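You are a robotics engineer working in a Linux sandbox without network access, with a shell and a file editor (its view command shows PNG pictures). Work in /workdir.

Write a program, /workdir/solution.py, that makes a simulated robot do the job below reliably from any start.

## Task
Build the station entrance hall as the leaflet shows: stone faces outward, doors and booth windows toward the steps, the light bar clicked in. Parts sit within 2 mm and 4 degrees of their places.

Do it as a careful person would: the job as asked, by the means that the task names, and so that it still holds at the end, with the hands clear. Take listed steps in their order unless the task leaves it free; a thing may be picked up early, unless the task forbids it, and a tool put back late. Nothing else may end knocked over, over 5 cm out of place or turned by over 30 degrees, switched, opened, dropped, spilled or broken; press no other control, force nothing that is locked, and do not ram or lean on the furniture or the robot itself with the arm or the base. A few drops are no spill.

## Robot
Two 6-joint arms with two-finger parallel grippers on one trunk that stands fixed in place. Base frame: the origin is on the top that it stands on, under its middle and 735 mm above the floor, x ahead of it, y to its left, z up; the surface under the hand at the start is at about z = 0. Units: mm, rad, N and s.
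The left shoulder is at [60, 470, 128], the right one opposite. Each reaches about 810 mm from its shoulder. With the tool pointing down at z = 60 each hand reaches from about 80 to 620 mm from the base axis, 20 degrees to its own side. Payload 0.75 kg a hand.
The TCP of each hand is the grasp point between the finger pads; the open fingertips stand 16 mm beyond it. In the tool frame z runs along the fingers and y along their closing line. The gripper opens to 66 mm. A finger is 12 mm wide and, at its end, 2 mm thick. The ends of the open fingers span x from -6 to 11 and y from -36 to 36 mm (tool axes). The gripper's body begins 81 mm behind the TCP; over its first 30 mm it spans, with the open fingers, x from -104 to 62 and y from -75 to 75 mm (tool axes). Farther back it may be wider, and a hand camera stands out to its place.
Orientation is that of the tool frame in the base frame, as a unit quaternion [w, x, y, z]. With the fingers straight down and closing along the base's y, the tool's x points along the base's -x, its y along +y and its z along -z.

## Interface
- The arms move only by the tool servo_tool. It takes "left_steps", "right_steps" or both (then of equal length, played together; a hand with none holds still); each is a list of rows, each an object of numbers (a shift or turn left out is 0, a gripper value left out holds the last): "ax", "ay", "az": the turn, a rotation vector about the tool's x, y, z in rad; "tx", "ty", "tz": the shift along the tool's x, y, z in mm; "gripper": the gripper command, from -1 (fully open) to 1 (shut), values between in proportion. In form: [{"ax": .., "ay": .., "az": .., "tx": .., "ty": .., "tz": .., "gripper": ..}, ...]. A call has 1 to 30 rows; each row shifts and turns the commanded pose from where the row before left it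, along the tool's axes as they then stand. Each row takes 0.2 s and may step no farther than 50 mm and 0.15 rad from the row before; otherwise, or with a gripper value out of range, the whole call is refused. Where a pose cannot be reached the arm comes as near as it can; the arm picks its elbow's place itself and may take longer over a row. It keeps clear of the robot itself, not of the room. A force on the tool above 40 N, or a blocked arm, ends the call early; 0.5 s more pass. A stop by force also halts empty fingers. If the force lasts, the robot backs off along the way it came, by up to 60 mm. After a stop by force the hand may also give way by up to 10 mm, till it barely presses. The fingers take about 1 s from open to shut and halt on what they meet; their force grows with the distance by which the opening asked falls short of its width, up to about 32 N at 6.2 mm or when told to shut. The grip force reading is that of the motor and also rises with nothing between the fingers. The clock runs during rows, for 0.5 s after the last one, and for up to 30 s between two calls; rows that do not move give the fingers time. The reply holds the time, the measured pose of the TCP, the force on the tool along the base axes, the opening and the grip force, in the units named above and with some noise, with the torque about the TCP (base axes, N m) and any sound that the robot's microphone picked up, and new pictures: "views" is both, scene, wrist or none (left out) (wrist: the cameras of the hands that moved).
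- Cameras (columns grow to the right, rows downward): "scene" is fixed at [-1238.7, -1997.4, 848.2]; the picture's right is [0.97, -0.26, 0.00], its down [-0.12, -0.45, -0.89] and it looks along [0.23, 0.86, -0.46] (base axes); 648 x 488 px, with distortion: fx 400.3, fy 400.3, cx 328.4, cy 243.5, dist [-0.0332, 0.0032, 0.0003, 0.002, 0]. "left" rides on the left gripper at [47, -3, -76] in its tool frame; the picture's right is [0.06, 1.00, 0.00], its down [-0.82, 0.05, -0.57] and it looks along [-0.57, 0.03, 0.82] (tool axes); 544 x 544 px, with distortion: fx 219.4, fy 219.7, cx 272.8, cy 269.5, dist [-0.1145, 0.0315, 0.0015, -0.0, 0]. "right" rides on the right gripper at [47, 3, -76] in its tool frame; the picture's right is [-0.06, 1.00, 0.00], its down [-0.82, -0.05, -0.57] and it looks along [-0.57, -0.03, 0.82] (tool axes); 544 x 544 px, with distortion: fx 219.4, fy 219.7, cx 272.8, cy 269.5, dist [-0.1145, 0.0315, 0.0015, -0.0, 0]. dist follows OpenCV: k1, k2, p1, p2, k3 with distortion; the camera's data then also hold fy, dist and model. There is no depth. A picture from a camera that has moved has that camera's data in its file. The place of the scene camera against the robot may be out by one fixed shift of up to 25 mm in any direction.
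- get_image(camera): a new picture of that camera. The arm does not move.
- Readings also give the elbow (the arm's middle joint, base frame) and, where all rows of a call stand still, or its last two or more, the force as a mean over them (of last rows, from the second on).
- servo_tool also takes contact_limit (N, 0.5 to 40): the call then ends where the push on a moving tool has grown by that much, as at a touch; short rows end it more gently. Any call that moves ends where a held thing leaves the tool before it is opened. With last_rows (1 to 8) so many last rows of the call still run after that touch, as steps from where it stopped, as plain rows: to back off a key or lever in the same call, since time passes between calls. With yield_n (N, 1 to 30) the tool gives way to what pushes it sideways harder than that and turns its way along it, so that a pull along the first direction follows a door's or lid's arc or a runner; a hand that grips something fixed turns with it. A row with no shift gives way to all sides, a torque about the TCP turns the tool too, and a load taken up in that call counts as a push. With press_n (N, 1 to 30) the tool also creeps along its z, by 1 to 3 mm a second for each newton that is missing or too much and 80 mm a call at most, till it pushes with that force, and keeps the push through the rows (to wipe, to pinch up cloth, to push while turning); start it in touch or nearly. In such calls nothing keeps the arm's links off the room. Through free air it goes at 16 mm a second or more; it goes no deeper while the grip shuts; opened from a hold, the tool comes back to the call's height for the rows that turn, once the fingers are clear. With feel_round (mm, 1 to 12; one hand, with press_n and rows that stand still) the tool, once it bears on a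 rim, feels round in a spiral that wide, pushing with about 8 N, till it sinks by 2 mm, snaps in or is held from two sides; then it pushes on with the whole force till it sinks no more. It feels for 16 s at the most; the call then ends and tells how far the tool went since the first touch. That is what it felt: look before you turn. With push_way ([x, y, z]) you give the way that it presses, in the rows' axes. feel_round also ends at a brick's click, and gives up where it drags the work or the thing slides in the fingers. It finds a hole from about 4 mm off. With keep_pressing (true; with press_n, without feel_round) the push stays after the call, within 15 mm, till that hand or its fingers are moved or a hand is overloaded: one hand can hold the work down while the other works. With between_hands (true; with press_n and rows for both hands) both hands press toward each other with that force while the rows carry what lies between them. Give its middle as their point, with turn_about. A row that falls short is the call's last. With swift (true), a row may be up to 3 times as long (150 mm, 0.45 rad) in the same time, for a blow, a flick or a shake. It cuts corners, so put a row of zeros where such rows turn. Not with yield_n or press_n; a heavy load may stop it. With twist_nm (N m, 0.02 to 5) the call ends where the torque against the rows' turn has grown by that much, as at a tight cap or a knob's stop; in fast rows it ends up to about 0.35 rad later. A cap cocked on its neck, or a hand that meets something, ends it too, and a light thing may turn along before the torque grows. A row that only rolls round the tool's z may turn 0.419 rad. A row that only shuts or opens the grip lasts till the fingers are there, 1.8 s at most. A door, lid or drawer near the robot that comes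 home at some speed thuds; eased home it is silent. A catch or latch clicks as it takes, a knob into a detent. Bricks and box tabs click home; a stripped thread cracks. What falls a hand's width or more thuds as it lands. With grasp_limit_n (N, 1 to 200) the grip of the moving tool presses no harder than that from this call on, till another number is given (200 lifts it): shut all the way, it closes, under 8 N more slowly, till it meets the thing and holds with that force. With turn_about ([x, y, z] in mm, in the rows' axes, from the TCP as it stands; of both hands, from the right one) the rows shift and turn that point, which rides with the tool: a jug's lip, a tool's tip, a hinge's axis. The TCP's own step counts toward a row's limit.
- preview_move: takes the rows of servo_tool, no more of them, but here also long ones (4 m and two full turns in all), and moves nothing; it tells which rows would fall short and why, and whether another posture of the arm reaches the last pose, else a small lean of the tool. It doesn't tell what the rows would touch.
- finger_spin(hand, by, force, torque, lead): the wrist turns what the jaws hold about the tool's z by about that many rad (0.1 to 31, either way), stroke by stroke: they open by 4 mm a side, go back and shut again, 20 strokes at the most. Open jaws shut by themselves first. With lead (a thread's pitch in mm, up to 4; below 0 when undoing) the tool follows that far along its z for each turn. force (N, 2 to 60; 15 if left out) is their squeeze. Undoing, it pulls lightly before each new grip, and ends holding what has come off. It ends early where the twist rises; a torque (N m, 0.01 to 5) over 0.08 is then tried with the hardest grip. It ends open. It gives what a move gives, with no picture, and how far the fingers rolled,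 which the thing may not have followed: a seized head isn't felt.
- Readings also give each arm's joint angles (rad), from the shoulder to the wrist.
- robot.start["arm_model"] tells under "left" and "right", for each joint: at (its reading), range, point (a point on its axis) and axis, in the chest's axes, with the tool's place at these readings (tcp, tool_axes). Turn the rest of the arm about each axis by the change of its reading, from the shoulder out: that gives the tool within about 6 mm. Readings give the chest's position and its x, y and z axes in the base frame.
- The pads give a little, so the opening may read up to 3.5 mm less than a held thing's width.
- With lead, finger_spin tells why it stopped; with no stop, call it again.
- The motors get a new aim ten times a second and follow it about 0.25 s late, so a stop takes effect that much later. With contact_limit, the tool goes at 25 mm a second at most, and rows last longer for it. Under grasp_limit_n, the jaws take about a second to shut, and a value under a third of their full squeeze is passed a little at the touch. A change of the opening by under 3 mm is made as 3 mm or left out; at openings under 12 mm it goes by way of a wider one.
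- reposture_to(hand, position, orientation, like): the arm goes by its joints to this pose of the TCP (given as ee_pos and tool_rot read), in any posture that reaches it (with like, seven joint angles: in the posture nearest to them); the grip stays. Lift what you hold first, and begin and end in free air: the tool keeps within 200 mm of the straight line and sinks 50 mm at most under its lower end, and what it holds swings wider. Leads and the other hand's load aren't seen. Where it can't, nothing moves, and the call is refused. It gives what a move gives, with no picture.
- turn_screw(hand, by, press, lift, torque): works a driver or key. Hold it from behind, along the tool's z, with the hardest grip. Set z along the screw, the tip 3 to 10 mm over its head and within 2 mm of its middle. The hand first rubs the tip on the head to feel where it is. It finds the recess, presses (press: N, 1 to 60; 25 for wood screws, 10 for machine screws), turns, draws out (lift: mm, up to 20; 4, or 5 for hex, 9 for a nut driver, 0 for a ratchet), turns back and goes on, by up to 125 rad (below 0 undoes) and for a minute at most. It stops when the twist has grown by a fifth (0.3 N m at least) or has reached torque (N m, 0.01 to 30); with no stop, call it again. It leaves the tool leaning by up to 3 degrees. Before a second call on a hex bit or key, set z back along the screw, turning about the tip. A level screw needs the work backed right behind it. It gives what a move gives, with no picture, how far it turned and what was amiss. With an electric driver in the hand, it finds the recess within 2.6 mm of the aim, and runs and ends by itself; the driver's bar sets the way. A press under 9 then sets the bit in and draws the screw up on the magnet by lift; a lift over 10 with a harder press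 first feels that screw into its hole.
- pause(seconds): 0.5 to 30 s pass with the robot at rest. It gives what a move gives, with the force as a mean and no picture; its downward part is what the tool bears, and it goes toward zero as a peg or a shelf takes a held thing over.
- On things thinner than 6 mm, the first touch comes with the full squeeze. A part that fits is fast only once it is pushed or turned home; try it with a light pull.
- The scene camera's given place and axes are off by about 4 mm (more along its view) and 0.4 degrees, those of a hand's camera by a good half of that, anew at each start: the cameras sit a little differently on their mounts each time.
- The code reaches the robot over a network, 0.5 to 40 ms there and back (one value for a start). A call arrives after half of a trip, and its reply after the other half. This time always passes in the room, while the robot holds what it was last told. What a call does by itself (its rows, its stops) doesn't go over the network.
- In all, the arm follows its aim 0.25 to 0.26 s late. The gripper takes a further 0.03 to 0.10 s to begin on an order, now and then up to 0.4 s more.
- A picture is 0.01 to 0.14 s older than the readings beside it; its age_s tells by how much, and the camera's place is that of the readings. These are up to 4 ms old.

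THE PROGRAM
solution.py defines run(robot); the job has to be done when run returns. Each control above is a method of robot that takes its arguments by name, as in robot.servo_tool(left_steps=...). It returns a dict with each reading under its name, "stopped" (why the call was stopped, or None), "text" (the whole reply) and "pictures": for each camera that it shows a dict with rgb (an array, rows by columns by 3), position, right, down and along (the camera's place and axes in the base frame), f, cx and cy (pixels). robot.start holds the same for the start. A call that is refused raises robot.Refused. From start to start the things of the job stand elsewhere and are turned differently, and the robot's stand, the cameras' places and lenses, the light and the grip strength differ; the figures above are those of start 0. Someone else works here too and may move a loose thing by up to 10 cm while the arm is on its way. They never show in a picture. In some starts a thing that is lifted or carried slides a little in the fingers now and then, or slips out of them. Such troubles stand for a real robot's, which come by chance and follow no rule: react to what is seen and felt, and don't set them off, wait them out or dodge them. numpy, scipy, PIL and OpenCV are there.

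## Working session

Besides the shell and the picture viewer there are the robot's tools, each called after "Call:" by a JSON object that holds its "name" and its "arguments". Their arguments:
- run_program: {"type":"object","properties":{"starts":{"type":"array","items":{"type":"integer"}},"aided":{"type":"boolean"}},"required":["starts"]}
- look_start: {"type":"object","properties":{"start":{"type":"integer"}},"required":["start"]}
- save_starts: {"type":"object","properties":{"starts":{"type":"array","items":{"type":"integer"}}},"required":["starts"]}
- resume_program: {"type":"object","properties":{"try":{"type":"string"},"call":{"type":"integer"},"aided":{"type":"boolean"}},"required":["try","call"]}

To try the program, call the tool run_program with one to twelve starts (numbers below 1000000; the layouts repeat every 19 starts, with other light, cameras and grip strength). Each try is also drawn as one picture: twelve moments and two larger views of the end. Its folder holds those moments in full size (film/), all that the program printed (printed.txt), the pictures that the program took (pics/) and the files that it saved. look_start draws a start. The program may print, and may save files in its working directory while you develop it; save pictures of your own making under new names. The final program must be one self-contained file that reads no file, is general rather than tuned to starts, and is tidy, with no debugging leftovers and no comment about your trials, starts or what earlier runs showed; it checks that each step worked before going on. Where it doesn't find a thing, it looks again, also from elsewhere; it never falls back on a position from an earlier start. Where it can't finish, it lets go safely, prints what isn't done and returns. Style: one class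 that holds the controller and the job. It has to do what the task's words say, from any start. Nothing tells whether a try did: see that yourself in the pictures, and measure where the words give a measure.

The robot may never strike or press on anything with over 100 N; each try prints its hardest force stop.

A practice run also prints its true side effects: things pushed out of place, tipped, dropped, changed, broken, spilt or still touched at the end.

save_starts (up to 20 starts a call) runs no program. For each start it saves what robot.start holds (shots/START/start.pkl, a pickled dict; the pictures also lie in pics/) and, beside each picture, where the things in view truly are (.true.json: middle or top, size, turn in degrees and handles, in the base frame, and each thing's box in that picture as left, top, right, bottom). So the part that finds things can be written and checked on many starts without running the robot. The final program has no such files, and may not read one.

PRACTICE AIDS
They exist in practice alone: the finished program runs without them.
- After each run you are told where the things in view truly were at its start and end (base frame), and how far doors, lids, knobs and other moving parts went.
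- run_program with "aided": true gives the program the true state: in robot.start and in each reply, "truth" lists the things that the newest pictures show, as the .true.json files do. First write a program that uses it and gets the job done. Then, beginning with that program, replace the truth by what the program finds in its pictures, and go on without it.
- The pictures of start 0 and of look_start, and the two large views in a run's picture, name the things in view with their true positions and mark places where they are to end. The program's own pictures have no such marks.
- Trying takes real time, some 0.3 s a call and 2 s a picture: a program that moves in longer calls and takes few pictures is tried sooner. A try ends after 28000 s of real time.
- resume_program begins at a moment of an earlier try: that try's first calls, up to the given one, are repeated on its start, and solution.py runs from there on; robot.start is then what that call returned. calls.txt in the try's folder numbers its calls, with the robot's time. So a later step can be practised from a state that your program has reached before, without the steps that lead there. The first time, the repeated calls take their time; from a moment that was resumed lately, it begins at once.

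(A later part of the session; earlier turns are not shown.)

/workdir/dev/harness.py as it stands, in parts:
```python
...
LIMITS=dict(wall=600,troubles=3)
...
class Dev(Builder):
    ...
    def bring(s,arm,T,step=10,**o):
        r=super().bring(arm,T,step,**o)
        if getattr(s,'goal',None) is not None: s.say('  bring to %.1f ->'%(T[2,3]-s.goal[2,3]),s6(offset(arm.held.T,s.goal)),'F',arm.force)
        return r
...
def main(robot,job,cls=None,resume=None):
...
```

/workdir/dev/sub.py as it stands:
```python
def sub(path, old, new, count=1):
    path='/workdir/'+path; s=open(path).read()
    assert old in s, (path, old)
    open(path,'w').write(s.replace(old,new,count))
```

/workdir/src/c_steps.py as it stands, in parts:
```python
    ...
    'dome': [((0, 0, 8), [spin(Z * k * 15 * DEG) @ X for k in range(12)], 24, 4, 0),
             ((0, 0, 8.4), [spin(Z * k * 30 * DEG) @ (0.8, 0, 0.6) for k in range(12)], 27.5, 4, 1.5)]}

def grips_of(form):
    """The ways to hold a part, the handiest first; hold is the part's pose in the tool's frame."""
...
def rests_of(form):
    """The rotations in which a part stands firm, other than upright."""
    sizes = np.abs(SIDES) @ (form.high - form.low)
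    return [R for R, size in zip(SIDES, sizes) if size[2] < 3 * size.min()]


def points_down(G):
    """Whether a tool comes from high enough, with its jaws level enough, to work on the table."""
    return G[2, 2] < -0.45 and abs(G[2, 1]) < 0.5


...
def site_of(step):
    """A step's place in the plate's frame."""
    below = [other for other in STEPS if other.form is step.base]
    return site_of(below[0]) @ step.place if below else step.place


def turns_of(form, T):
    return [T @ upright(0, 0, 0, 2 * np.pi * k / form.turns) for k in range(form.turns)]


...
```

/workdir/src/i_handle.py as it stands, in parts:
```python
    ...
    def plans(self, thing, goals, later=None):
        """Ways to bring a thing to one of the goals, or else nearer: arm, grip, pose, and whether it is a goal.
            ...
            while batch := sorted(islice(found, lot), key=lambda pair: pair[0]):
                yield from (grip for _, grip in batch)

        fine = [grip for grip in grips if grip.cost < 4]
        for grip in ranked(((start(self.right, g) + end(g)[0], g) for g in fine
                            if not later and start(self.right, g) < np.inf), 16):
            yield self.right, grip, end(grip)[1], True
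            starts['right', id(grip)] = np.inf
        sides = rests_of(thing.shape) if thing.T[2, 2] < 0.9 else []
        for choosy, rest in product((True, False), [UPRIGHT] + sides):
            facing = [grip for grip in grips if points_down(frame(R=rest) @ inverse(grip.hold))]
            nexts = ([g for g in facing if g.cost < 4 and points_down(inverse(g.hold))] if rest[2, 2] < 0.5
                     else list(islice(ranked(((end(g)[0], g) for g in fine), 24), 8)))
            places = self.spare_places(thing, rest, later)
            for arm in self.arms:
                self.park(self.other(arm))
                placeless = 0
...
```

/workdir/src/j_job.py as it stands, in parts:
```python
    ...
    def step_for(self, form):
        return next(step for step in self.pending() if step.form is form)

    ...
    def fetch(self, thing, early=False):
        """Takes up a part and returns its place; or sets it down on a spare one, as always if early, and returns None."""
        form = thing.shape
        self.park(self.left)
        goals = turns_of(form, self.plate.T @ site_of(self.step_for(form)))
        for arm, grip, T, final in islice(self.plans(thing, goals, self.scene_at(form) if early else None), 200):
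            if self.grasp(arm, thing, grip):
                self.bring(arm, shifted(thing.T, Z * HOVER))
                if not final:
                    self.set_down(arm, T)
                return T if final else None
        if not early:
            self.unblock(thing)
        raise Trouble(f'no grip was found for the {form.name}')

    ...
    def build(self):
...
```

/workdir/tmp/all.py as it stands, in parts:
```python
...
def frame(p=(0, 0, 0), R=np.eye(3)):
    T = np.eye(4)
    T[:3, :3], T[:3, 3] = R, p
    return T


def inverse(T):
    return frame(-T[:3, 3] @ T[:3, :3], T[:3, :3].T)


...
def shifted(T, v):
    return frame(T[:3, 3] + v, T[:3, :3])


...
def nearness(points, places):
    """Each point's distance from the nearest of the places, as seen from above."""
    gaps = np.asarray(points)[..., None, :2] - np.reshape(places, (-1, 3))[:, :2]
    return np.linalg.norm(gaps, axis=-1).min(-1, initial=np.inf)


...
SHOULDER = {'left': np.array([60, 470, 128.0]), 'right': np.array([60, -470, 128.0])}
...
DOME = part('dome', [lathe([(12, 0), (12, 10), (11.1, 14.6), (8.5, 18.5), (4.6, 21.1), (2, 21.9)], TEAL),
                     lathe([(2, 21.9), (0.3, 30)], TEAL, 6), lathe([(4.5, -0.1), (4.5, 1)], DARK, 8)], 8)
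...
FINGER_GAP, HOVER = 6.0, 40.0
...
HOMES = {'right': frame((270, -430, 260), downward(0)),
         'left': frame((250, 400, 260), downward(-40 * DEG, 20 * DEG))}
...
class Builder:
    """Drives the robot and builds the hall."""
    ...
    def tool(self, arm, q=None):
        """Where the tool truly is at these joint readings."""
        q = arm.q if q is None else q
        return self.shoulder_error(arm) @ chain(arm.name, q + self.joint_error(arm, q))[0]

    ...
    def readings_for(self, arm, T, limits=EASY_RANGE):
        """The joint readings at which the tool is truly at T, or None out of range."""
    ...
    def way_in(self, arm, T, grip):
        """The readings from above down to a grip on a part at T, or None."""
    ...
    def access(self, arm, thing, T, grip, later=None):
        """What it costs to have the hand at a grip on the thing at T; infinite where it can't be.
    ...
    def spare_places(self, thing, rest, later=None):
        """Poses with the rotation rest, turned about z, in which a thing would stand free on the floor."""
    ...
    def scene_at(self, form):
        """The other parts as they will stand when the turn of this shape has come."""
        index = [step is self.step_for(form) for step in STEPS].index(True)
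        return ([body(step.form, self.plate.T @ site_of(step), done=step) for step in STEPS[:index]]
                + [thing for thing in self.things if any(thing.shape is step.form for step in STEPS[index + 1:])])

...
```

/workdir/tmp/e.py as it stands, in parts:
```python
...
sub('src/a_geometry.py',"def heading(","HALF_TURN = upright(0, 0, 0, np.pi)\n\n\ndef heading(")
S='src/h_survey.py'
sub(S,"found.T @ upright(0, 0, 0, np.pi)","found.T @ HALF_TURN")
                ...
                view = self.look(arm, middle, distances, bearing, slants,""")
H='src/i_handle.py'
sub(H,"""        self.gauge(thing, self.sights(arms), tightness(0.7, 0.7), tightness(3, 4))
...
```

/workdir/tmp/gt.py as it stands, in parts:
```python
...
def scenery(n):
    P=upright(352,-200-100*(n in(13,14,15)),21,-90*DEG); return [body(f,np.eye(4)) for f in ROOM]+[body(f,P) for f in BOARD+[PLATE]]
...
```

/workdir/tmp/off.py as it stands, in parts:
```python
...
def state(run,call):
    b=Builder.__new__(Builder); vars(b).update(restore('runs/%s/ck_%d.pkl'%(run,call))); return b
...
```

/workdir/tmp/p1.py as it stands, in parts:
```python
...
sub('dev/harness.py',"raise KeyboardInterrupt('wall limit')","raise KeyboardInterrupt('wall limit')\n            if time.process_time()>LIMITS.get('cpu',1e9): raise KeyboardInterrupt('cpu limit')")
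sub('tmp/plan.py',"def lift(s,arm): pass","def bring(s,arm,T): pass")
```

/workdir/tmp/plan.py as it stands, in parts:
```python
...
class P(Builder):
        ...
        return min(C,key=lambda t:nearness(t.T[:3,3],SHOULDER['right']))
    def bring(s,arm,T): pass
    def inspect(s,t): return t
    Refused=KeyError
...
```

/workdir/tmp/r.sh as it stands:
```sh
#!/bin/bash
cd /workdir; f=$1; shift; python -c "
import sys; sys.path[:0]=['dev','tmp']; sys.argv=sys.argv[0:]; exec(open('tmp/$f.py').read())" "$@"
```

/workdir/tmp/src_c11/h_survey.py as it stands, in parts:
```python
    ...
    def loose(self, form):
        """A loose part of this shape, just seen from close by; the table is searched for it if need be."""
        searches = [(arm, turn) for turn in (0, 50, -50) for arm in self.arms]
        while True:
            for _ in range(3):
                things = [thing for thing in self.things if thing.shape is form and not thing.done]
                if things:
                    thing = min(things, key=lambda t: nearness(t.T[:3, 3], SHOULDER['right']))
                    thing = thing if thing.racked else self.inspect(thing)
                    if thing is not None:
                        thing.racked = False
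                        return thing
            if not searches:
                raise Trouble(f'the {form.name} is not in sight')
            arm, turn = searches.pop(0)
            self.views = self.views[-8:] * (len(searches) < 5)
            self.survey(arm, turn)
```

Call:
{"name": "run_program", "arguments": {"starts": [22,37], "aided": true}}

```text
start 22: the program ran to its end; ended at 231 s after 108 calls; force stops 0; side effects: hall turret is still touched; picture: runs/033_start22/film.png
truly, at the start (base frame, mm): window wall middle [405.0, 35.0, 59.0], turned -90.0 degrees; door wall middle [350.0, 35.0, 59.0], turned -90.0 degrees; short side wall middle [295.0, 85.0, 59.0], turned -90.0 degrees; short side wall middle [295.0, -15.0, 59.0], turned -90.0 degrees; double bench middle [218.0, -293.0, 18.0], turned -105.0 degrees; ticket booth middle [247.0, -118.0, 27.0], turned 96.0 degrees; column middle [235.0, 135.0, 62.0], turned -90.0 degrees; column middle [235.0, 95.0, 62.0], turned -90.0 degrees; column middle [235.0, 55.0, 62.0], turned -90.0 degrees; column middle [235.0, 15.0, 62.0], turned -90.0 degrees; column middle [235.0, -25.0, 62.0], turned -90.0 degrees; column middle [235.0, -65.0, 62.0], turned -90.0 degrees; ceiling frame middle [274.0, -512.0, 20.0], turned -88.0 degrees; gabled roof middle [431.0, -429.0, 31.0], turned -96.0 degrees; clock turret middle [150.0, -149.0, 13.0], turned -178.0 degrees; dome middle [152.0, -381.0, 10.0], turned -94.0 degrees
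truly, at the end (base frame, mm): window wall middle [405.0, 35.0, 59.0], turned -90.0 degrees; door wall middle [350.0, 35.0, 59.0], turned -90.0 degrees; short side wall middle [295.0, 85.0, 59.0], turned -90.0 degrees; double bench middle [152.0, -70.0, 9.0], turned 110.0 degrees; short side wall middle [295.0, -15.0, 59.0], turned -90.0 degrees; double bench middle [218.0, -293.0, 18.0], turned -105.0 degrees; ticket booth middle [247.0, -118.0, 27.0], turned 96.0 degrees; column middle [235.0, 135.0, 62.0], turned -90.0 degrees; column middle [235.0, 95.0, 62.0], turned -90.0 degrees; column middle [235.0, 55.0, 62.0], turned -90.0 degrees; column middle [235.0, 15.0, 62.0], turned -90.0 degrees; column middle [235.0, -25.0, 62.0], turned -90.0 degrees; column middle [235.0, -65.0, 62.0], turned -90.0 degrees; ceiling frame middle [274.0, -512.0, 20.0], turned -88.0 degrees; gabled roof middle [431.0, -429.0, 31.0], turned -96.0 degrees; clock turret middle [154.0, -195.0, 22.0], turned -32.0 degrees
KeyboardInterrupt: wall limit

start 37: the program ran to its end; ended at 259 s after 191 calls; force stops 0; side effects: hall seat0 is still touched; picture: runs/033_start37/film.png
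truly, at the start (base frame, mm): window wall middle [405.0, 35.0, 59.0], turned -90.0 degrees; door wall middle [350.0, 35.0, 59.0], turned -90.0 degrees; short side wall middle [295.0, 85.0, 59.0], turned -90.0 degrees; double bench middle [166.0, -71.0, 9.0], turned -88.0 degrees; short side wall middle [295.0, -15.0, 59.0], turned -90.0 degrees; ticket booth middle [105.0, -74.0, 18.0], turned -54.0 degrees; column middle [235.0, 135.0, 62.0], turned -90.0 degrees; column middle [235.0, 95.0, 62.0], turned -90.0 degrees; column middle [235.0, 55.0, 62.0], turned -90.0 degrees; column middle [235.0, 15.0, 62.0], turned -90.0 degrees; column middle [235.0, -25.0, 62.0], turned -90.0 degrees; column middle [235.0, -65.0, 62.0], turned -90.0 degrees; ceiling frame middle [275.0, -435.0, 20.0], turned -90.0 degrees; gabled roof middle [430.0, -450.0, 31.0], turned -90.0 degrees; clock turret middle [459.0, -76.0, 31.0], turned -180.0 degrees; dome middle [386.0, -330.0, 24.0], turned -174.0 degrees
truly, at the end (base frame, mm): window wall middle [405.0, 35.0, 59.0], turned -90.0 degrees; door wall middle [350.0, 35.0, 59.0], turned -90.0 degrees; short side wall middle [295.0, 85.0, 59.0], turned -90.0 degrees; double bench middle [371.0, -156.0, 30.0], turned -90.0 degrees; short side wall middle [295.0, -15.0, 59.0], turned -90.0 degrees; double bench middle [369.0, -244.0, 25.0], turned 90.0 degrees; ticket booth middle [105.0, -74.0, 18.0], turned -54.0 degrees; column middle [235.0, 135.0, 62.0], turned -90.0 degrees; column middle [235.0, 95.0, 62.0], turned -90.0 degrees; column middle [235.0, 55.0, 62.0], turned -90.0 degrees; column middle [235.0, 15.0, 62.0], turned -90.0 degrees; column middle [235.0, -25.0, 62.0], turned -90.0 degrees; column middle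 [235.0, -65.0, 62.0], turned -90.0 degrees; ceiling frame middle [275.0, -435.0, 20.0], turned -90.0 degrees; gabled roof middle [430.0, -450.0, 31.0], turned -90.0 degrees; clock turret middle [459.0, -76.0, 31.0], turned -180.0 degrees
KeyboardInterrupt: wall limit
```

```bash
cd /workdir; grep -v "^    [a-z]\|^  File\|^    \|Traceback" runs/033_start22/log.txt | cut -c1-190 | head -40; echo; grep -v "^    [a-z]\|^  File\|^    \|Traceback\|bring to" runs/033_start37/log.txt | cut -c1-190 | head -40
```

```text
#57 98s c41 set up; missing []
#72 113s c44 inspect dome merit 0.68 share 0.61 at (150.2 -381.5 11.8) yaw -85.1 tilt 103.8
Setback: no grip was found for the dome.
#86 163s c84 inspect dome merit 0.74 share 0.66 at (150.0 -381.8 11.8) yaw -84.5 tilt 105.1
Setback: no grip was found for the dome.
#94 208s c125 inspect turret merit 0.72 share 0.74 at (149.0 -149.3 14.3) yaw -88.0 tilt 87.9 truth [ 150. -149.   13.] -178 87
#94 208s c127 take right turret point [ 0  0 30] axis [-1. -0. -0.] cost 1.5 tool z [ 0.74  0.05 -0.67] x [-0.67 -0.05 -0.74]
#98 216s c128   refine share 0.75 n 88 [-0.5 -0.4 -0.8 | -0.2 1.2 0.4]
#100 217s c128   refine share 0.69 n 71 [-0.1 -0.2 -0.4 | 0.1 0.2 0.1]
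#102 220s c128   taken opening 27.2 [0.8 -0.0 -0.4 | -0.0 0.3 0.0]
#103 221s c128 set down at [ 152. -208.    0.] up [0. 0. 1.]
#106 227s c128   gauge n 47 *0.79/2.8(1.0) 0.79/2.8(1.4) change [-0.4 0.3 -0.8 | -0.4 -0.7 0.1] cams 0.5/0.89
KeyboardInterrupt: wall limit
#109 231s c128 END wall 270 rss 320 MB

#59 103s c49 set up; missing []
#67 116s c51 inspect light bar merit 0.94 share 0.80 at (458.8 -199.7 13.0) yaw 89.9 tilt 0.0
#67 116s c53 take right light bar point [0 0 5] axis [-0. -1. -0.] cost 0.0 tool z [ 0.  0. -1.] x [-0.03  1.    0.  ]
#71 122s c53   refine share 0.91 n 227 [-0.7 -1.4 1.2 | 0.0 0.0 0.0]
#73 124s c53   refine share 0.91 n 260 [-0.1 -0.1 0.1 | 0.0 0.0 -0.0]
#76 127s c53   taken opening 11.9 [0.5 0.0 -0.9 | -0.0 -0.2 -0.0]
#77 129s c53 set down at [ 174. -252.    0.] up [0. 0. 1.]
#81 140s c54   gauge n 132 *0.86/3.6(0.7) 0.80/3.3(5.8) change [-0.2 0.5 -0.5 | 0.1 0.0 -0.1] cams 0.8/0.79
#87 146s c55 === step 0 bench
#95 158s c56 inspect bench merit 0.75 share 0.67 at (95.3 -327.1 10.5) yaw -76.5 tilt 0.0 truth [  97. -328.    9.] 103 0
#95 158s c58 take right bench point [ 0  0 10] axis [1. 0. 0.] cost 1.9 tool z [-0.33 -0.09 -0.94] x [ 0.91  0.25 -0.34]
#99 162s c58   no way opening 46.9 
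#99 162s c58 take right bench point [ 0  0 10] axis [-1. -0. -0.] cost 1.6 tool z [-0.17 -0.05 -0.98] x [-0.95 -0.26  0.17]
#102 162s c58   no way opening 46.9 
#102 162s c58 take right bench point [ 0  0 10] axis [-1. -0. -0.] cost 1.9 tool z [-0.33 -0.09 -0.94] x [-0.91 -0.25  0.34]
#105 162s c59   no way opening 46.9 
#105 162s c59 take right bench point [ 0  0 10] axis [1. 0. 0.] cost 1.6 tool z [-0.17 -0.05 -0.98] x [ 0.95  0.26 -0.17]
#108 162s c59   no way opening 46.9 
#108 162s c59 take right bench point [ 0  0 10] axis [-1. -0. -0.] cost 0.0 tool z [ 0.  0. -1.] x [-0.96 -0.27  0.  ]
#111 162s c59   no way opening 46.9 
#111 162s c59 take right bench point [0 0 8] axis [-0. -1. -0.] cost 3.6 tool z [ 0.05 -0.17 -0.98] x [ 0.26 -0.95  0.17]
#115 170s c59   refine share 0.71 n 36 [-0.2 0.0 0.1 | 0.0 0.0 0.1]
#117 172s c59   refine share 0.66 n 45 [-0.4 0.3 -0.2 | 0.0 0.0 -0.4]
#119 174s c59   taken opening 11.9 [-0.3 0.0 -0.3 | -0.0 -0.1 0.0]
#124 185s c60   watch from [113. 384. 130.] 2
#126 185s c61   gauge n 33 *0.71/1.2(0.4) 0.71/1.3(0.5) 0.60/1.4(5.1) change [-0.4 -0.1 0.1 | 0.3 0.0 -0.1] cams 1.1/0.88 1.2/0.85
#130 188s c62   gauge n 33 *0.65/1.1(0.3) 0.65/1.1(0.4) 0.37/1.5(16.3) 0.48/1.3(9.1) change [-0.2 0.2 -0.1 | 0.5 -0.1 0.0] cams 0.6/0.89 0.1/0.84
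#134 193s c62   press False (0.1 -0.1 -0.5)F11 (0.1 -0.1 -0.4)F2
#136 193s c63   gauge n 34 *0.63/1.3(0.5) 0.56/1.3(0.9) 0.35/1.6(7.8) 0.35/1.6(10.7) change [-0.1 0.2 -0.3 | 0.6 -0.1 0.1] cams 0.7/0.88 0.1/0.85
#141 198s c65   gauge n 52 *0.67/2.4(0.7) 0.70/2.3(0.9) 0.19/2.5(10.0) change [-0.3 -0.2 0.6 | -0.1 0.1 0.0] cams 0.4/0.89 0.2/0.86
#141 198s c65 === step 1 bench
#150 213s c67 inspect bench merit 0.53 share 0.49 at (164.7 -69.8 10.0) yaw -88.3 tilt 0.0 truth [166. -71.   9.] -88 0
#150 213s c69 take right bench point [ 0  0 10] axis [-1. -0. -0.] cost 1.9 tool z [ 0.34  0.02 -0.94] x [-0.94 -0.06 -0.34]
#154 221s c69   refine share 0.50 n 78 [-0.1 0.1 -0.4 | 0.0 0.0 0.2]
#156 222s c69   refine share 0.44 n 78 [-0.2 -0.1 -0.2 | 0.0 0.0 0.1]
#162 229s c69   taken opening 33.2 [1.0 -0.0 1.0 | 0.0 -0.1 0.0]
#167 239s c70   watch from [-122.  257.  185.] 2
#169 239s c71   gauge n 71 *0.61/1.0(0.3) 0.61/1.0(0.3) 0.60/1.0(1.3) change [-0.1 0.2 -0.2 | 0.2 -0.3 -0.2] cams 0.7/0.84 0.5/0.87 low 0.69/74/bench
#173 242s c73   gauge n 67 *0.51/1.2(0.2) 0.52/1.2(0.4) 0.32/1.2(4.1) change [-0.0 0.2 -0.1 | 0.1 0.2 -0.1] cams 0.7/0.81 0.4/0.87 low 0.64/64/bench
#182 250s c74   gauge n 65 *0.53/1.1(0.2) 0.53/1.0(0.9) 0.38/1.1(3.4) change [-0.0 0.2 0.1 | 0.1 -0.1 -0.1] cams 0.6/0.81 0.3/0.87 low 0.65/58/bench
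```

```bash
cd /workdir && grep "joints\|dome" runs/033_start22/log.txt | head -3 | cut -c1-150; grep "right joints" runs/032_start3/log.txt | cut -c1-150; cat > tmp/t2.py <<'E'
from off import *
b=state('032_start3',95); d=[t for t in b.things if t.shape is DOME][0]
for a in b.arms: a.held=None; a.q=b.readings_for(a,HOMES[a.name]); a.opening=66
b.scenery[0].T=frame(); b.park=lambda a:None; G=grips_of(DOME); t0=time.time()
later=b.scene_at(DOME)
for rest in [UPRIGHT]+SIDES:
    F=[g for g in G if points_down(frame(R=rest)@inverse(g.hold)) and g.cost<6]
    S=[(g,c) for g in F for c in [b.access(b.right,d,d.T,g)] if c<np.inf]
    P=b.spare_places(d,rest,later); print('rest',rest[2].round(),len(F),len(S),len(P),round(time.time()-t0))
    for g,c in S[:3]+[x for x in S if x[0].width>25][:3]:
        A=[b.access(b.right,d,T,g) for T in islice((T for T in P if b.way_in(b.right,T,g)),40)]
        print('  ',g.width,round(g.cost,1),round(c,1),(frame(R=rest)@inverse(g.hold))[2,:3].round(2),len(A),np.round(sorted(A)[:3],1))
E
timeout 100 bash tmp/r.sh t2 | cut -c1-130
```

```text
    dome          merit 0.72 share 0.78 at (150.6 -381.6 11.0) yaw -83.9 tilt 104.2
    right joints [-0.57  0.59  0.6   1.29 -0.12  2.16] base [4.6 -16.5 1.6 | 0.1 -0.1 1.8] eye [-2.4 1.9 -2.0 | -0.0 0.1 -0.0] sd [0.4 0.4 1.1 | 0.1 0
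    left joints [ 1.69  1.19  0.64 -5.01 -0.74  1.67] base [-25.1 -14.5 -0.3 | -0.2 0.0 1.8] eye [2.2 2.9 -0.7 | 0.2 -0.3 -0.0] sd [1.4 1.2 1.5 | 0.2 
    right joints [-0.55  0.58  0.02  1.29 -0.19  2.18] base [17.7 -18.8 3.1 | 0.1 -0.0 3.1] eye [2.6 -3.3 -1.9 | 0.1 0.2 0.1] sd [0.4 0.4 0.9 | 0.1 0.
rest [0. 0. 1.] 888 0 1020 1
rest [0. 1. 0.] 470 45 954 3
   24 3.0 3.1 [ 0.77  0.   -0.64] 40 [inf inf inf]
   24 3.0 3.7 [-0.64  0.   -0.77] 40 [0.9 1.2 1.3]
   24 3.0 2.9 [ 0.64  0.   -0.77] 40 [1.4 1.4 1.4]
   27.5 4.5 4.8 [-0.33  0.4  -0.86] 40 [inf inf inf]
   27.5 4.5 4.8 [ 0.33 -0.4  -0.86] 40 [inf inf inf]
   27.5 4.5 4.7 [-0.17  0.4  -0.9 ] 40 [inf inf inf]
rest [-1.  0.  0.] 470 0 980 6
rest [ 0. -1.  0.] 470 0 957 7
rest [1. 0. 0.] 470 0 969 7
```

```bash
cd /workdir && python - <<'E'
import sys; sys.path.insert(0,'dev')
from sub import sub
sub('src/j_job.py',"self.bring(arm, shifted(thing.T, Z * HOVER))","self.bring(arm, shifted(self.tool(arm) @ arm.hold, Z * HOVER))")
sub('src/i_handle.py',"sides = rests_of(thing.shape) if thing.T[2, 2] < 0.9 else []","sides = [thing.T[:3, :3]] + rests_of(thing.shape) if thing.T[2, 2] < 0.9 else []")
sub('src/h_survey.py',"key=lambda t: nearness(t.T[:3, 3], SHOULDER['right']))","key=lambda t: (t.racked, nearness(t.T[:3, 3], SHOULDER['right'])))")
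sub('tmp/plan.py',"def bring(s,arm,T): pass","def bring(s,arm,T): pass\n    def tool(s,arm,q=None): arm.hold=frame() if arm.hold is None else arm.hold; return Builder.tool(s,arm,q)")
E
cat > tmp/t2.py <<'E'
from off import *
b=state('032_start3',95); d=[t for t in b.things if t.shape is DOME][0]
for a in b.arms: a.held=None; a.q=b.readings_for(a,HOMES[a.name]); a.opening=66
b.scenery[0].T=frame(); b.park=lambda a:None; t0=time.time()
goals=turns_of(DOME,b.plate.T@site_of(b.step_for(DOME)))
for arm,g,T,fin in islice(b.plans(d,goals),40):
    H=d.T@inverse(g.hold); print(round(time.time()-t0),g.width,round(g.cost,1),H[:3,2].round(2),H[:3,0].round(2),T[:3,3].round(),fin)
    if time.time()-t0>22: break
E
timeout 40 bash tmp/r.sh t2 | cut -c1-130
cat > solution.py <<'E'
import sys; sys.path.insert(0,'/workdir/dev')
from harness import *
def job(b): LIMITS.update(wall=2900,troubles=6,total=7,cpu=640); b.build()
def run(robot): main(robot,job)
E
```

```text
7 24 3.0 [-0.47 -0.19 -0.86] [-0.88  0.1   0.46] [ 321. -361.   23.] False
8 24 3.0 [-0.47  0.01 -0.88] [-0.88 -0.07  0.47] [ 269. -363.   23.] False
8 24 3.0 [-0.47 -0.19 -0.86] [ 0.88 -0.1  -0.46] [ 269. -363.   23.] False
13 24 3.0 [-0.62 -0.   -0.79] [-0.78 -0.07  0.62] [ 232. -218.   23.] False
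14 24 3.0 [-0.31 -0.21 -0.93] [ 0.95 -0.06 -0.3 ] [ 269. -363.   23.] False
14 24 3.0 [-0.31  0.02 -0.95] [-0.95 -0.07  0.31] [ 269. -363.   23.] False
15 24 3.0 [-0.47  0.01 -0.88] [ 0.88  0.07 -0.47] [ 269. -363.   23.] False
16 24 3.0 [-0.14  0.03 -0.99] [-0.99 -0.06  0.14] [ 269. -363.   23.] False
16 24 3.0 [-0.31 -0.21 -0.93] [-0.95  0.06  0.3 ] [ 269. -363.   23.] False
17 24 3.0 [-0.14 -0.21 -0.97] [-0.99  0.03  0.13] [ 269. -363.   23.] False
17 24 3.0 [-0.14 -0.21 -0.97] [ 0.99 -0.03 -0.13] [ 269. -363.   23.] False
17 24 4.5 [-0.47  0.01 -0.88] [-0.88 -0.07  0.47] [ 269. -363.   23.] False
23 24 4.5 [-0.62 -0.   -0.79] [-0.78 -0.07  0.62] [ 232. -218.   23.] False
```

```bash
cd /workdir && sed -i 's/for k in range(12)\], 27.5, 4, 1.5)/for k in range(12)], 27.5, 4, 1)/' src/c_steps.py && grep -c "27.5, 4, 1)" src/c_steps.py
```

```text
1
```

Call:
{"name": "run_program", "arguments": {"starts": [41,20,35,24,26,30,32,34,56,23], "aided": true}}

```text
start 41: the program ran to its end; ended at 681 s after 453 calls; force stops 0; side effects: hall column0 is still touched; picture: runs/034_start41/film.png
truly, at the start (base frame, mm): window wall middle [405.0, 35.0, 59.0], turned -90.0 degrees; door wall middle [350.0, 35.0, 59.0], turned -90.0 degrees; short side wall middle [295.0, 85.0, 59.0], turned -90.0 degrees; short side wall middle [295.0, -15.0, 59.0], turned -90.0 degrees; double bench middle [218.0, -293.0, 18.0], turned -105.0 degrees; ticket booth middle [247.0, -118.0, 27.0], turned 96.0 degrees; column middle [235.0, 135.0, 62.0], turned -90.0 degrees; column middle [235.0, 95.0, 62.0], turned -90.0 degrees; column middle [235.0, 55.0, 62.0], turned -90.0 degrees; column middle [235.0, 15.0, 62.0], turned -90.0 degrees; column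 middle [235.0, -25.0, 62.0], turned -90.0 degrees; column middle [235.0, -65.0, 62.0], turned -90.0 degrees; ceiling frame middle [274.0, -512.0, 20.0], turned -88.0 degrees; gabled roof middle [431.0, -429.0, 31.0], turned -96.0 degrees; clock turret middle [150.0, -149.0, 13.0], turned -178.0 degrees; dome middle [152.0, -381.0, 10.0], turned -94.0 degrees
truly, at the end (base frame, mm): window wall middle [402.0, -199.0, 66.0], turned 90.0 degrees; door wall middle [338.0, -199.0, 66.0], turned -90.0 degrees; short side wall middle [370.0, -120.0, 66.0], turned -180.0 degrees; column middle [236.0, 134.0, 106.0], turned -90.0 degrees; column middle [235.0, 95.0, 62.0], turned -90.0 degrees; column middle [235.0, 55.0, 62.0], turned -90.0 degrees; column middle [235.0, 15.0, 62.0], turned -90.0 degrees; column middle [235.0, -25.0, 62.0], turned -90.0 degrees; column middle [235.0, -65.0, 62.0], turned -90.0 degrees; ceiling frame middle [274.0, -512.0, 20.0], turned -88.0 degrees; gabled roof middle [431.0, -429.0, 31.0], turned -96.0 degrees; clock turret middle [150.0, -149.0, 13.0], turned -178.0 degrees; light bar middle [129.0, -261.0, 4.0], turned 118.0 degrees; stepped podium middle [343.0, -200.0, 15.0], turned -90.0 degrees; green project board middle [450.0, -200.0, 8.0], turned -90.0 degrees

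start 20: the program ran to its end; ended at 275 s after 154 calls; force stops 0; side effects: hall seat0 is still touched; picture: runs/034_start20/film.png
truly, at the start (base frame, mm): window wall middle [405.0, 35.0, 59.0], turned -90.0 degrees; door wall middle [350.0, 35.0, 59.0], turned -90.0 degrees; short side wall middle [295.0, 85.0, 59.0], turned -90.0 degrees; double bench middle [451.0, 42.0, 18.0], turned -148.0 degrees; short side wall middle [295.0, -15.0, 59.0], turned -90.0 degrees; double bench middle [221.0, -244.0, 18.0], turned -32.0 degrees; ticket booth middle [132.0, -203.0, 18.0], turned 57.0 degrees; column middle [235.0, 135.0, 62.0], turned -90.0 degrees; column middle [235.0, 95.0, 62.0], turned -90.0 degrees; column middle [235.0, 55.0, 62.0], turned -90.0 degrees; column middle [235.0, 15.0, 62.0], turned -90.0 degrees; column middle [235.0, -25.0, 62.0], turned -90.0 degrees; column middle [235.0, -65.0, 62.0], turned -90.0 degrees; ceiling frame middle [283.0, -474.0, 20.0], turned 93.0 degrees; gabled roof middle [474.0, -539.0, 31.0], turned -40.0 degrees; clock turret middle [312.0, -70.0, 31.0], turned -68.0 degrees
truly, at the end (base frame, mm): window wall middle [405.0, 35.0, 59.0], turned -90.0 degrees; door wall middle [350.0, 35.0, 59.0], turned -90.0 degrees; short side wall middle [295.0, 85.0, 59.0], turned -90.0 degrees; double bench middle [454.0, 45.0, 60.0], turned 177.0 degrees; short side wall middle [295.0, -15.0, 59.0], turned -90.0 degrees; double bench middle [370.0, -244.0, 25.0], turned -90.0 degrees; ticket booth middle [132.0, -203.0, 18.0], turned 57.0 degrees; column middle [235.0, 135.0, 62.0], turned -90.0 degrees; column middle [235.0, 95.0, 62.0], turned -90.0 degrees; column middle [235.0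, 55.0, 62.0], turned -90.0 degrees; column middle [235.0, 15.0, 62.0], turned -90.0 degrees; column middle [235.0, -25.0, 62.0], turned -90.0 degrees; column middle [235.0, -65.0, 62.0], turned -90.0 degrees; ceiling frame middle [283.0, -474.0, 20.0], turned 93.0 degrees; gabled roof middle [474.0, -539.0, 31.0], turned -40.0 degrees; clock turret middle [312.0, -70.0, 31.0], turned -68.0 degrees

start 35: the program ran to its end; ended at 1383 s after 912 calls; force stops 0; side effects: none; picture: runs/034_start35/film.png
truly, at the start (base frame, mm): window wall middle [405.0, 35.0, 59.0], turned -90.0 degrees; door wall middle [350.0, 35.0, 59.0], turned -90.0 degrees; short side wall middle [295.0, 85.0, 59.0], turned -90.0 degrees; short side wall middle [295.0, -15.0, 59.0], turned -90.0 degrees; double bench middle [181.0, -413.0, 15.0], turned 0.0 degrees; ticket booth middle [129.0, -177.0, 18.0], turned 51.0 degrees; column middle [235.0, 135.0, 62.0], turned -90.0 degrees; column middle [235.0, 95.0, 62.0], turned -90.0 degrees; column middle [235.0, 55.0, 62.0], turned -90.0 degrees; column middle [235.0, 15.0, 62.0], turned -90.0 degrees; column middle [235.0, -25.0, 62.0], turned -90.0 degrees; column middle [235.0, -65.0, 62.0], turned -90.0 degrees; ceiling frame middle [275.0, -435.0, 20.0], turned -90.0 degrees; gabled roof middle [430.0, -450.0, 31.0], turned -90.0 degrees; clock turret middle [285.0, -72.0, 31.0], turned -81.0 degrees; dome middle [440.0, -332.0, 24.0], turned -14.0 degrees
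truly, at the end (base frame, mm): window wall middle [402.0, -200.0, 66.0], turned 90.0 degrees; door wall middle [337.0, -200.0, 66.0], turned -90.0 degrees; short side wall middle [370.0, -280.0, 66.0], turned 0.0 degrees; short side wall middle [369.0, -120.0, 66.0], turned -180.0 degrees; column middle [303.0, -120.0, 69.0], turned 90.0 degrees; column middle [303.0, -152.0, 69.0], turned 90.0 degrees; column middle [303.0, -184.0, 69.0], turned -90.0 degrees; column middle [303.0, -216.0, 69.0], turned 90.0 degrees; column middle [303.0, -248.0, 69.0], turned 90.0 degrees; column middle [303.0, -280.0, 69.0], turned -180.0 degrees; ceiling frame middle [352.0, -201.0, 127.0], turned -90.0 degrees; gabled roof middle [352.0, -201.0, 155.0], turned 90.0 degrees; clock turret middle [352.0, -201.0, 193.0], turned 0.0 degrees; dome middle [352.0, -201.0, 223.0], turned -17.0 degrees; stepped podium middle [342.0, -200.0, 15.0], turned -90.0 degrees; green project board middle [450.0, -200.0, 8.0], turned -90.0 degrees

start 24: the program ran to its end; ended at 1281 s after 894 calls; force stops 0; side effects: none; picture: runs/034_start24/film.png
truly, at the start (base frame, mm): window wall middle [405.0, 35.0, 59.0], turned -90.0 degrees; door wall middle [350.0, 35.0, 59.0], turned -90.0 degrees; short side wall middle [295.0, 85.0, 59.0], turned -90.0 degrees; double bench middle [234.0, -189.0, 18.0], turned -17.0 degrees; short side wall middle [295.0, -15.0, 59.0], turned -90.0 degrees; ticket booth middle [135.0, -196.0, 18.0], turned 55.0 degrees; column middle [235.0, 135.0, 62.0], turned -90.0 degrees; column middle [235.0, 95.0, 62.0], turned -90.0 degrees; column middle [235.0, 55.0, 62.0], turned -90.0 degrees; column middle [235.0, 15.0,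 62.0], turned -90.0 degrees; column middle [235.0, -25.0, 62.0], turned -90.0 degrees; column middle [235.0, -65.0, 62.0], turned -90.0 degrees; ceiling frame middle [275.0, -435.0, 20.0], turned -90.0 degrees; gabled roof middle [430.0, -450.0, 31.0], turned -90.0 degrees; clock turret middle [460.0, -40.0, 31.0], turned -108.0 degrees; light bar middle [458.0, -200.0, 13.0], turned -90.0 degrees
truly, at the end (base frame, mm): window wall middle [402.0, -200.0, 66.0], turned 90.0 degrees; door wall middle [337.0, -200.0, 66.0], turned -90.0 degrees; short side wall middle [370.0, -280.0, 66.0], turned 0.0 degrees; short side wall middle [370.0, -120.0, 66.0], turned 179.0 degrees; column middle [303.0, -120.0, 69.0], turned 90.0 degrees; column middle [303.0, -152.0, 69.0], turned 90.0 degrees; column middle [303.0, -184.0, 69.0], turned 91.0 degrees; column middle [303.0, -216.0, 69.0], turned 90.0 degrees; column middle [303.0, -248.0, 69.0], turned 90.0 degrees; column middle [303.0, -280.0, 69.0], turned 179.0 degrees; ceiling frame middle [352.0, -200.0, 127.0], turned -90.0 degrees; gabled roof middle [351.0, -200.0, 155.0], turned -90.0 degrees; clock turret middle [351.0, -200.0, 193.0], turned 0.0 degrees; dome middle [351.0, -200.0, 223.0], turned 167.0 degrees; stepped podium middle [343.0, -200.0, 15.0], turned -90.0 degrees; green project board middle [450.0, -200.0, 8.0], turned -90.0 degrees

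start 26: the program ran to its end; ended at 1357 s after 916 calls; force stops 0; side effects: none; picture: runs/034_start26/film.png
truly, at the start (base frame, mm): window wall middle [405.0, 35.0, 59.0], turned -90.0 degrees; door wall middle [350.0, 35.0, 59.0], turned -90.0 degrees; short side wall middle [295.0, 85.0, 59.0], turned -90.0 degrees; double bench middle [194.0, 69.0, 18.0], turned 83.0 degrees; short side wall middle [295.0, -15.0, 59.0], turned -90.0 degrees; double bench middle [110.0, -233.0, 9.0], turned 25.0 degrees; ticket booth middle [194.0, -198.0, 27.0], turned -55.0 degrees; column middle [235.0, 135.0, 62.0], turned -90.0 degrees; column middle [235.0, 95.0, 62.0], turned -90.0 degrees; column middle [235.0, 55.0, 62.0], turned -90.0 degrees; column middle [235.0, 15.0, 62.0], turned -90.0 degrees; column middle [235.0, -25.0, 62.0], turned -90.0 degrees; column middle [235.0, -65.0, 62.0], turned -90.0 degrees; ceiling frame middle [270.0, -517.0, 20.0], turned -88.0 degrees; gabled roof middle [430.0, -450.0, 31.0], turned -90.0 degrees; clock turret middle [475.0, -82.0, 31.0], turned -90.0 degrees
truly, at the end (base frame, mm): window wall middle [402.0, -200.0, 66.0], turned 90.0 degrees; door wall middle [338.0, -200.0, 66.0], turned -90.0 degrees; short side wall middle [370.0, -280.0, 66.0], turned 0.0 degrees; short side wall middle [370.0, -120.0, 66.0], turned -180.0 degrees; column middle [303.0, -121.0, 69.0], turned 90.0 degrees; column middle [304.0, -152.0, 69.0], turned -91.0 degrees; column middle [304.0, -184.0, 69.0], turned -90.0 degrees; column middle [304.0, -216.0, 69.0], turned -90.0 degrees; column middle [304.0, -249.0, 69.0], turned -90.0 degrees; column middle [304.0, -280.0, 69.0], turned -180.0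 degrees; ceiling frame middle [352.0, -201.0, 127.0], turned -90.0 degrees; gabled roof middle [352.0, -201.0, 155.0], turned -90.0 degrees; clock turret middle [351.0, -201.0, 193.0], turned 0.0 degrees; dome middle [351.0, -201.0, 223.0], turned 11.0 degrees; stepped podium middle [343.0, -200.0, 15.0], turned -90.0 degrees; green project board middle [450.0, -200.0, 8.0], turned -90.0 degrees

start 30: the program ran to its end; ended at 1355 s after 940 calls; force stops 0; side effects: none; picture: runs/034_start30/film.png
truly, at the start (base frame, mm): window wall middle [405.0, 35.0, 59.0], turned -90.0 degrees; door wall middle [350.0, 35.0, 59.0], turned -90.0 degrees; short side wall middle [295.0, 85.0, 59.0], turned -90.0 degrees; short side wall middle [295.0, -15.0, 59.0], turned -90.0 degrees; ticket booth middle [150.0, -131.0, 18.0], turned 122.0 degrees; column middle [235.0, 135.0, 62.0], turned -90.0 degrees; column middle [235.0, 95.0, 62.0], turned -90.0 degrees; column middle [235.0, 55.0, 62.0], turned -90.0 degrees; column middle [235.0, 15.0, 62.0], turned -90.0 degrees; column middle [235.0, -25.0, 62.0], turned -90.0 degrees; column middle [235.0, -65.0, 62.0], turned -90.0 degrees; ceiling frame middle [275.0, -435.0, 20.0], turned -90.0 degrees; gabled roof middle [430.0, -450.0, 31.0], turned -90.0 degrees; clock turret middle [475.0, -50.0, 31.0], turned 176.0 degrees; dome middle [449.0, -331.0, 24.0], turned 57.0 degrees; light bar middle [458.0, -200.0, 13.0], turned -90.0 degrees
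truly, at the end (base frame, mm): window wall middle [402.0, -200.0, 66.0], turned 90.0 degrees; door wall middle [337.0, -201.0, 66.0], turned -90.0 degrees; short side wall middle [370.0, -280.0, 66.0], turned 1.0 degrees; short side wall middle [369.0, -121.0, 66.0], turned -180.0 degrees; column middle [303.0, -120.0, 69.0], turned -90.0 degrees; column middle [303.0, -152.0, 69.0], turned 90.0 degrees; column middle [303.0, -185.0, 69.0], turned -90.0 degrees; column middle [303.0, -217.0, 69.0], turned -90.0 degrees; column middle [303.0, -249.0, 69.0], turned -90.0 degrees; column middle [303.0, -281.0, 69.0], turned 180.0 degrees; ceiling frame middle [352.0, -201.0, 127.0], turned -90.0 degrees; gabled roof middle [352.0, -201.0, 155.0], turned 90.0 degrees; clock turret middle [352.0, -201.0, 193.0], turned 90.0 degrees; dome middle [352.0, -201.0, 223.0], turned 142.0 degrees; stepped podium middle [343.0, -201.0, 15.0], turned -90.0 degrees; green project board middle [450.0, -200.0, 8.0], turned -90.0 degrees

start 32: the program ran to its end; ended at 1345 s after 978 calls; force stops 0; side effects: none; picture: runs/034_start32/film.png
truly, at the start (base frame, mm): window wall middle [405.0, -65.0, 59.0], turned -90.0 degrees; door wall middle [350.0, -65.0, 59.0], turned -90.0 degrees; short side wall middle [295.0, -15.0, 59.0], turned -90.0 degrees; double bench middle [153.0, -215.0, 9.0], turned 119.0 degrees; short side wall middle [295.0, -115.0, 59.0], turned -90.0 degrees; double bench middle [178.0, -330.0, 14.0], turned 50.0 degrees; ticket booth middle [161.0, -280.0, 18.0], turned -56.0 degrees; column middle [235.0, 35.0, 62.0], turned -90.0 degrees; column middle [235.0, -5.0, 62.0], turned -90.0 degrees; column middle [235.0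, -45.0, 62.0], turned -90.0 degrees; column middle [235.0, -85.0, 62.0], turned -90.0 degrees; column middle [235.0, -125.0, 62.0], turned -90.0 degrees; column middle [235.0, -165.0, 62.0], turned -90.0 degrees; ceiling frame middle [275.0, -535.0, 20.0], turned -90.0 degrees; gabled roof middle [430.0, -550.0, 31.0], turned -90.0 degrees; dome middle [475.0, -412.0, 24.0], turned -90.0 degrees
truly, at the end (base frame, mm): window wall middle [402.0, -299.0, 66.0], turned 90.0 degrees; door wall middle [337.0, -299.0, 66.0], turned -90.0 degrees; short side wall middle [369.0, -379.0, 66.0], turned 0.0 degrees; short side wall middle [370.0, -219.0, 66.0], turned 180.0 degrees; column middle [304.0, -219.0, 69.0], turned 180.0 degrees; column middle [303.0, -251.0, 69.0], turned 90.0 degrees; column middle [303.0, -283.0, 69.0], turned 89.0 degrees; column middle [303.0, -315.0, 69.0], turned 90.0 degrees; column middle [303.0, -347.0, 69.0], turned 90.0 degrees; column middle [303.0, -379.0, 69.0], turned 180.0 degrees; ceiling frame middle [352.0, -300.0, 127.0], turned -90.0 degrees; gabled roof middle [352.0, -299.0, 155.0], turned 90.0 degrees; clock turret middle [352.0, -300.0, 193.0], turned 0.0 degrees; dome middle [352.0, -300.0, 223.0], turned -162.0 degrees; stepped podium middle [343.0, -299.0, 15.0], turned -90.0 degrees; green project board middle [450.0, -300.0, 8.0], turned -90.0 degrees

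start 34: the program ran to its end; ended at 1312 s after 915 calls; force stops 0; side effects: none; picture: runs/034_start34/film.png
truly, at the start (base frame, mm): window wall middle [405.0, -65.0, 59.0], turned -90.0 degrees; door wall middle [350.0, -65.0, 59.0], turned -90.0 degrees; short side wall middle [295.0, -15.0, 59.0], turned -90.0 degrees; short side wall middle [295.0, -115.0, 59.0], turned -90.0 degrees; double bench middle [144.0, -328.0, 9.0], turned 99.0 degrees; ticket booth middle [146.0, -249.0, 18.0], turned -76.0 degrees; column middle [235.0, 35.0, 62.0], turned -90.0 degrees; column middle [235.0, -5.0, 62.0], turned -90.0 degrees; column middle [235.0, -45.0, 62.0], turned -90.0 degrees; column middle [235.0, -85.0, 62.0], turned -90.0 degrees; column middle [235.0, -125.0, 62.0], turned -90.0 degrees; column middle [235.0, -165.0, 62.0], turned -90.0 degrees; ceiling frame middle [247.0, -516.0, 20.0], turned -107.0 degrees; gabled roof middle [430.0, -550.0, 31.0], turned -90.0 degrees; dome middle [475.0, -412.0, 24.0], turned -90.0 degrees; light bar middle [458.0, -300.0, 13.0], turned -90.0 degrees
truly, at the end (base frame, mm): window wall middle [402.0, -300.0, 66.0], turned 90.0 degrees; door wall middle [338.0, -300.0, 66.0], turned -90.0 degrees; short side wall middle [370.0, -380.0, 66.0], turned 0.0 degrees; short side wall middle [370.0, -220.0, 66.0], turned -180.0 degrees; column middle [303.0, -220.0, 69.0], turned 0.0 degrees; column middle [303.0, -252.0, 69.0], turned 90.0 degrees; column middle [303.0, -285.0, 69.0], turned -89.0 degrees; column middle [303.0, -317.0, 69.0], turned -90.0 degrees; column middle [303.0, -349.0, 69.0], turned -90.0 degrees; column middle [303.0, -381.0, 69.0], turned 180.0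 degrees; ceiling frame middle [352.0, -301.0, 127.0], turned -90.0 degrees; gabled roof middle [351.0, -300.0, 155.0], turned 90.0 degrees; clock turret middle [351.0, -301.0, 193.0], turned -90.0 degrees; dome middle [351.0, -301.0, 223.0], turned 84.0 degrees; stepped podium middle [343.0, -300.0, 15.0], turned -90.0 degrees; green project board middle [450.0, -300.0, 8.0], turned -90.0 degrees

start 56: the program ran to its end; ended at 1325 s after 897 calls; force stops 0; side effects: none; picture: runs/034_start56/film.png
truly, at the start (base frame, mm): window wall middle [405.0, 35.0, 59.0], turned -90.0 degrees; door wall middle [350.0, 35.0, 59.0], turned -90.0 degrees; short side wall middle [295.0, 85.0, 59.0], turned -90.0 degrees; short side wall middle [295.0, -15.0, 59.0], turned -90.0 degrees; double bench middle [97.0, -328.0, 9.0], turned 103.0 degrees; ticket booth middle [105.0, -74.0, 18.0], turned -54.0 degrees; column middle [235.0, 135.0, 62.0], turned -90.0 degrees; column middle [235.0, 95.0, 62.0], turned -90.0 degrees; column middle [235.0, 55.0, 62.0], turned -90.0 degrees; column middle [235.0, 15.0, 62.0], turned -90.0 degrees; column middle [235.0, -25.0, 62.0], turned -90.0 degrees; column middle [235.0, -65.0, 62.0], turned -90.0 degrees; ceiling frame middle [275.0, -435.0, 20.0], turned -90.0 degrees; gabled roof middle [430.0, -450.0, 31.0], turned -90.0 degrees; clock turret middle [459.0, -76.0, 31.0], turned -180.0 degrees; dome middle [386.0, -330.0, 24.0], turned -174.0 degrees
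truly, at the end (base frame, mm): window wall middle [401.0, -200.0, 66.0], turned 90.0 degrees; door wall middle [337.0, -200.0, 66.0], turned -90.0 degrees; short side wall middle [369.0, -120.0, 66.0], turned 180.0 degrees; column middle [303.0, -120.0, 69.0], turned 90.0 degrees; column middle [303.0, -152.0, 69.0], turned 90.0 degrees; column middle [303.0, -184.0, 69.0], turned 89.0 degrees; column middle [303.0, -216.0, 69.0], turned 90.0 degrees; column middle [303.0, -248.0, 69.0], turned 90.0 degrees; column middle [303.0, -280.0, 69.0], turned -180.0 degrees; ceiling frame middle [352.0, -199.0, 127.0], turned -90.0 degrees; gabled roof middle [352.0, -199.0, 155.0], turned 90.0 degrees; clock turret middle [352.0, -199.0, 193.0], turned -90.0 degrees; dome middle [352.0, -199.0, 223.0], turned -169.0 degrees; stepped podium middle [342.0, -200.0, 15.0], turned -90.0 degrees; green project board middle [450.0, -200.0, 8.0], turned -90.0 degrees; entrance hall leaflet middle [607.0, -200.0, 142.0], turned -90.0 degrees

start 23: the program ran to its end; ended at 1348 s after 910 calls; force stops 0; side effects: none; picture: runs/034_start23/film.png
truly, at the start (base frame, mm): window wall middle [405.0, 35.0, 59.0], turned -90.0 degrees; door wall middle [350.0, 35.0, 59.0], turned -90.0 degrees; short side wall middle [295.0, 85.0, 59.0], turned -90.0 degrees; double bench middle [203.0, -104.0, 18.0], turned -15.0 degrees; short side wall middle [295.0, -15.0, 59.0], turned -90.0 degrees; double bench middle [101.0, -236.0, 9.0], turned 109.0 degrees; ticket booth middle [194.0, 2.0, 27.0], turned 107.0 degrees; column middle [235.0, 135.0, 62.0], turned -90.0 degrees; column middle [235.0, 95.0, 62.0], turned -90.0 degrees; column middle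 [235.0, 55.0, 62.0], turned -90.0 degrees; column middle [235.0, 15.0, 62.0], turned -90.0 degrees; column middle [235.0, -25.0, 62.0], turned -90.0 degrees; column middle [235.0, -65.0, 62.0], turned -90.0 degrees; ceiling frame middle [259.0, -412.0, 20.0], turned 104.0 degrees; gabled roof middle [430.0, -450.0, 31.0], turned -90.0 degrees; clock turret middle [475.0, -82.0, 31.0], turned -90.0 degrees
truly, at the end (base frame, mm): window wall middle [402.0, -200.0, 66.0], turned 90.0 degrees; door wall middle [338.0, -200.0, 66.0], turned -90.0 degrees; short side wall middle [370.0, -281.0, 66.0], turned 0.0 degrees; short side wall middle [369.0, -121.0, 66.0], turned -180.0 degrees; column middle [303.0, -120.0, 69.0], turned 89.0 degrees; column middle [303.0, -152.0, 69.0], turned 90.0 degrees; column middle [304.0, -184.0, 69.0], turned 90.0 degrees; column middle [303.0, -216.0, 69.0], turned 90.0 degrees; column middle [303.0, -248.0, 69.0], turned 90.0 degrees; column middle [303.0, -280.0, 69.0], turned 180.0 degrees; ceiling frame middle [352.0, -200.0, 127.0], turned -90.0 degrees; gabled roof middle [352.0, -200.0, 155.0], turned -90.0 degrees; clock turret middle [352.0, -200.0, 193.0], turned -90.0 degrees; dome middle [352.0, -200.0, 223.0], turned 138.0 degrees; stepped podium middle [343.0, -200.0, 15.0], turned -90.0 degrees; green project board middle [450.0, -200.0, 8.0], turned -90.0 degrees
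```

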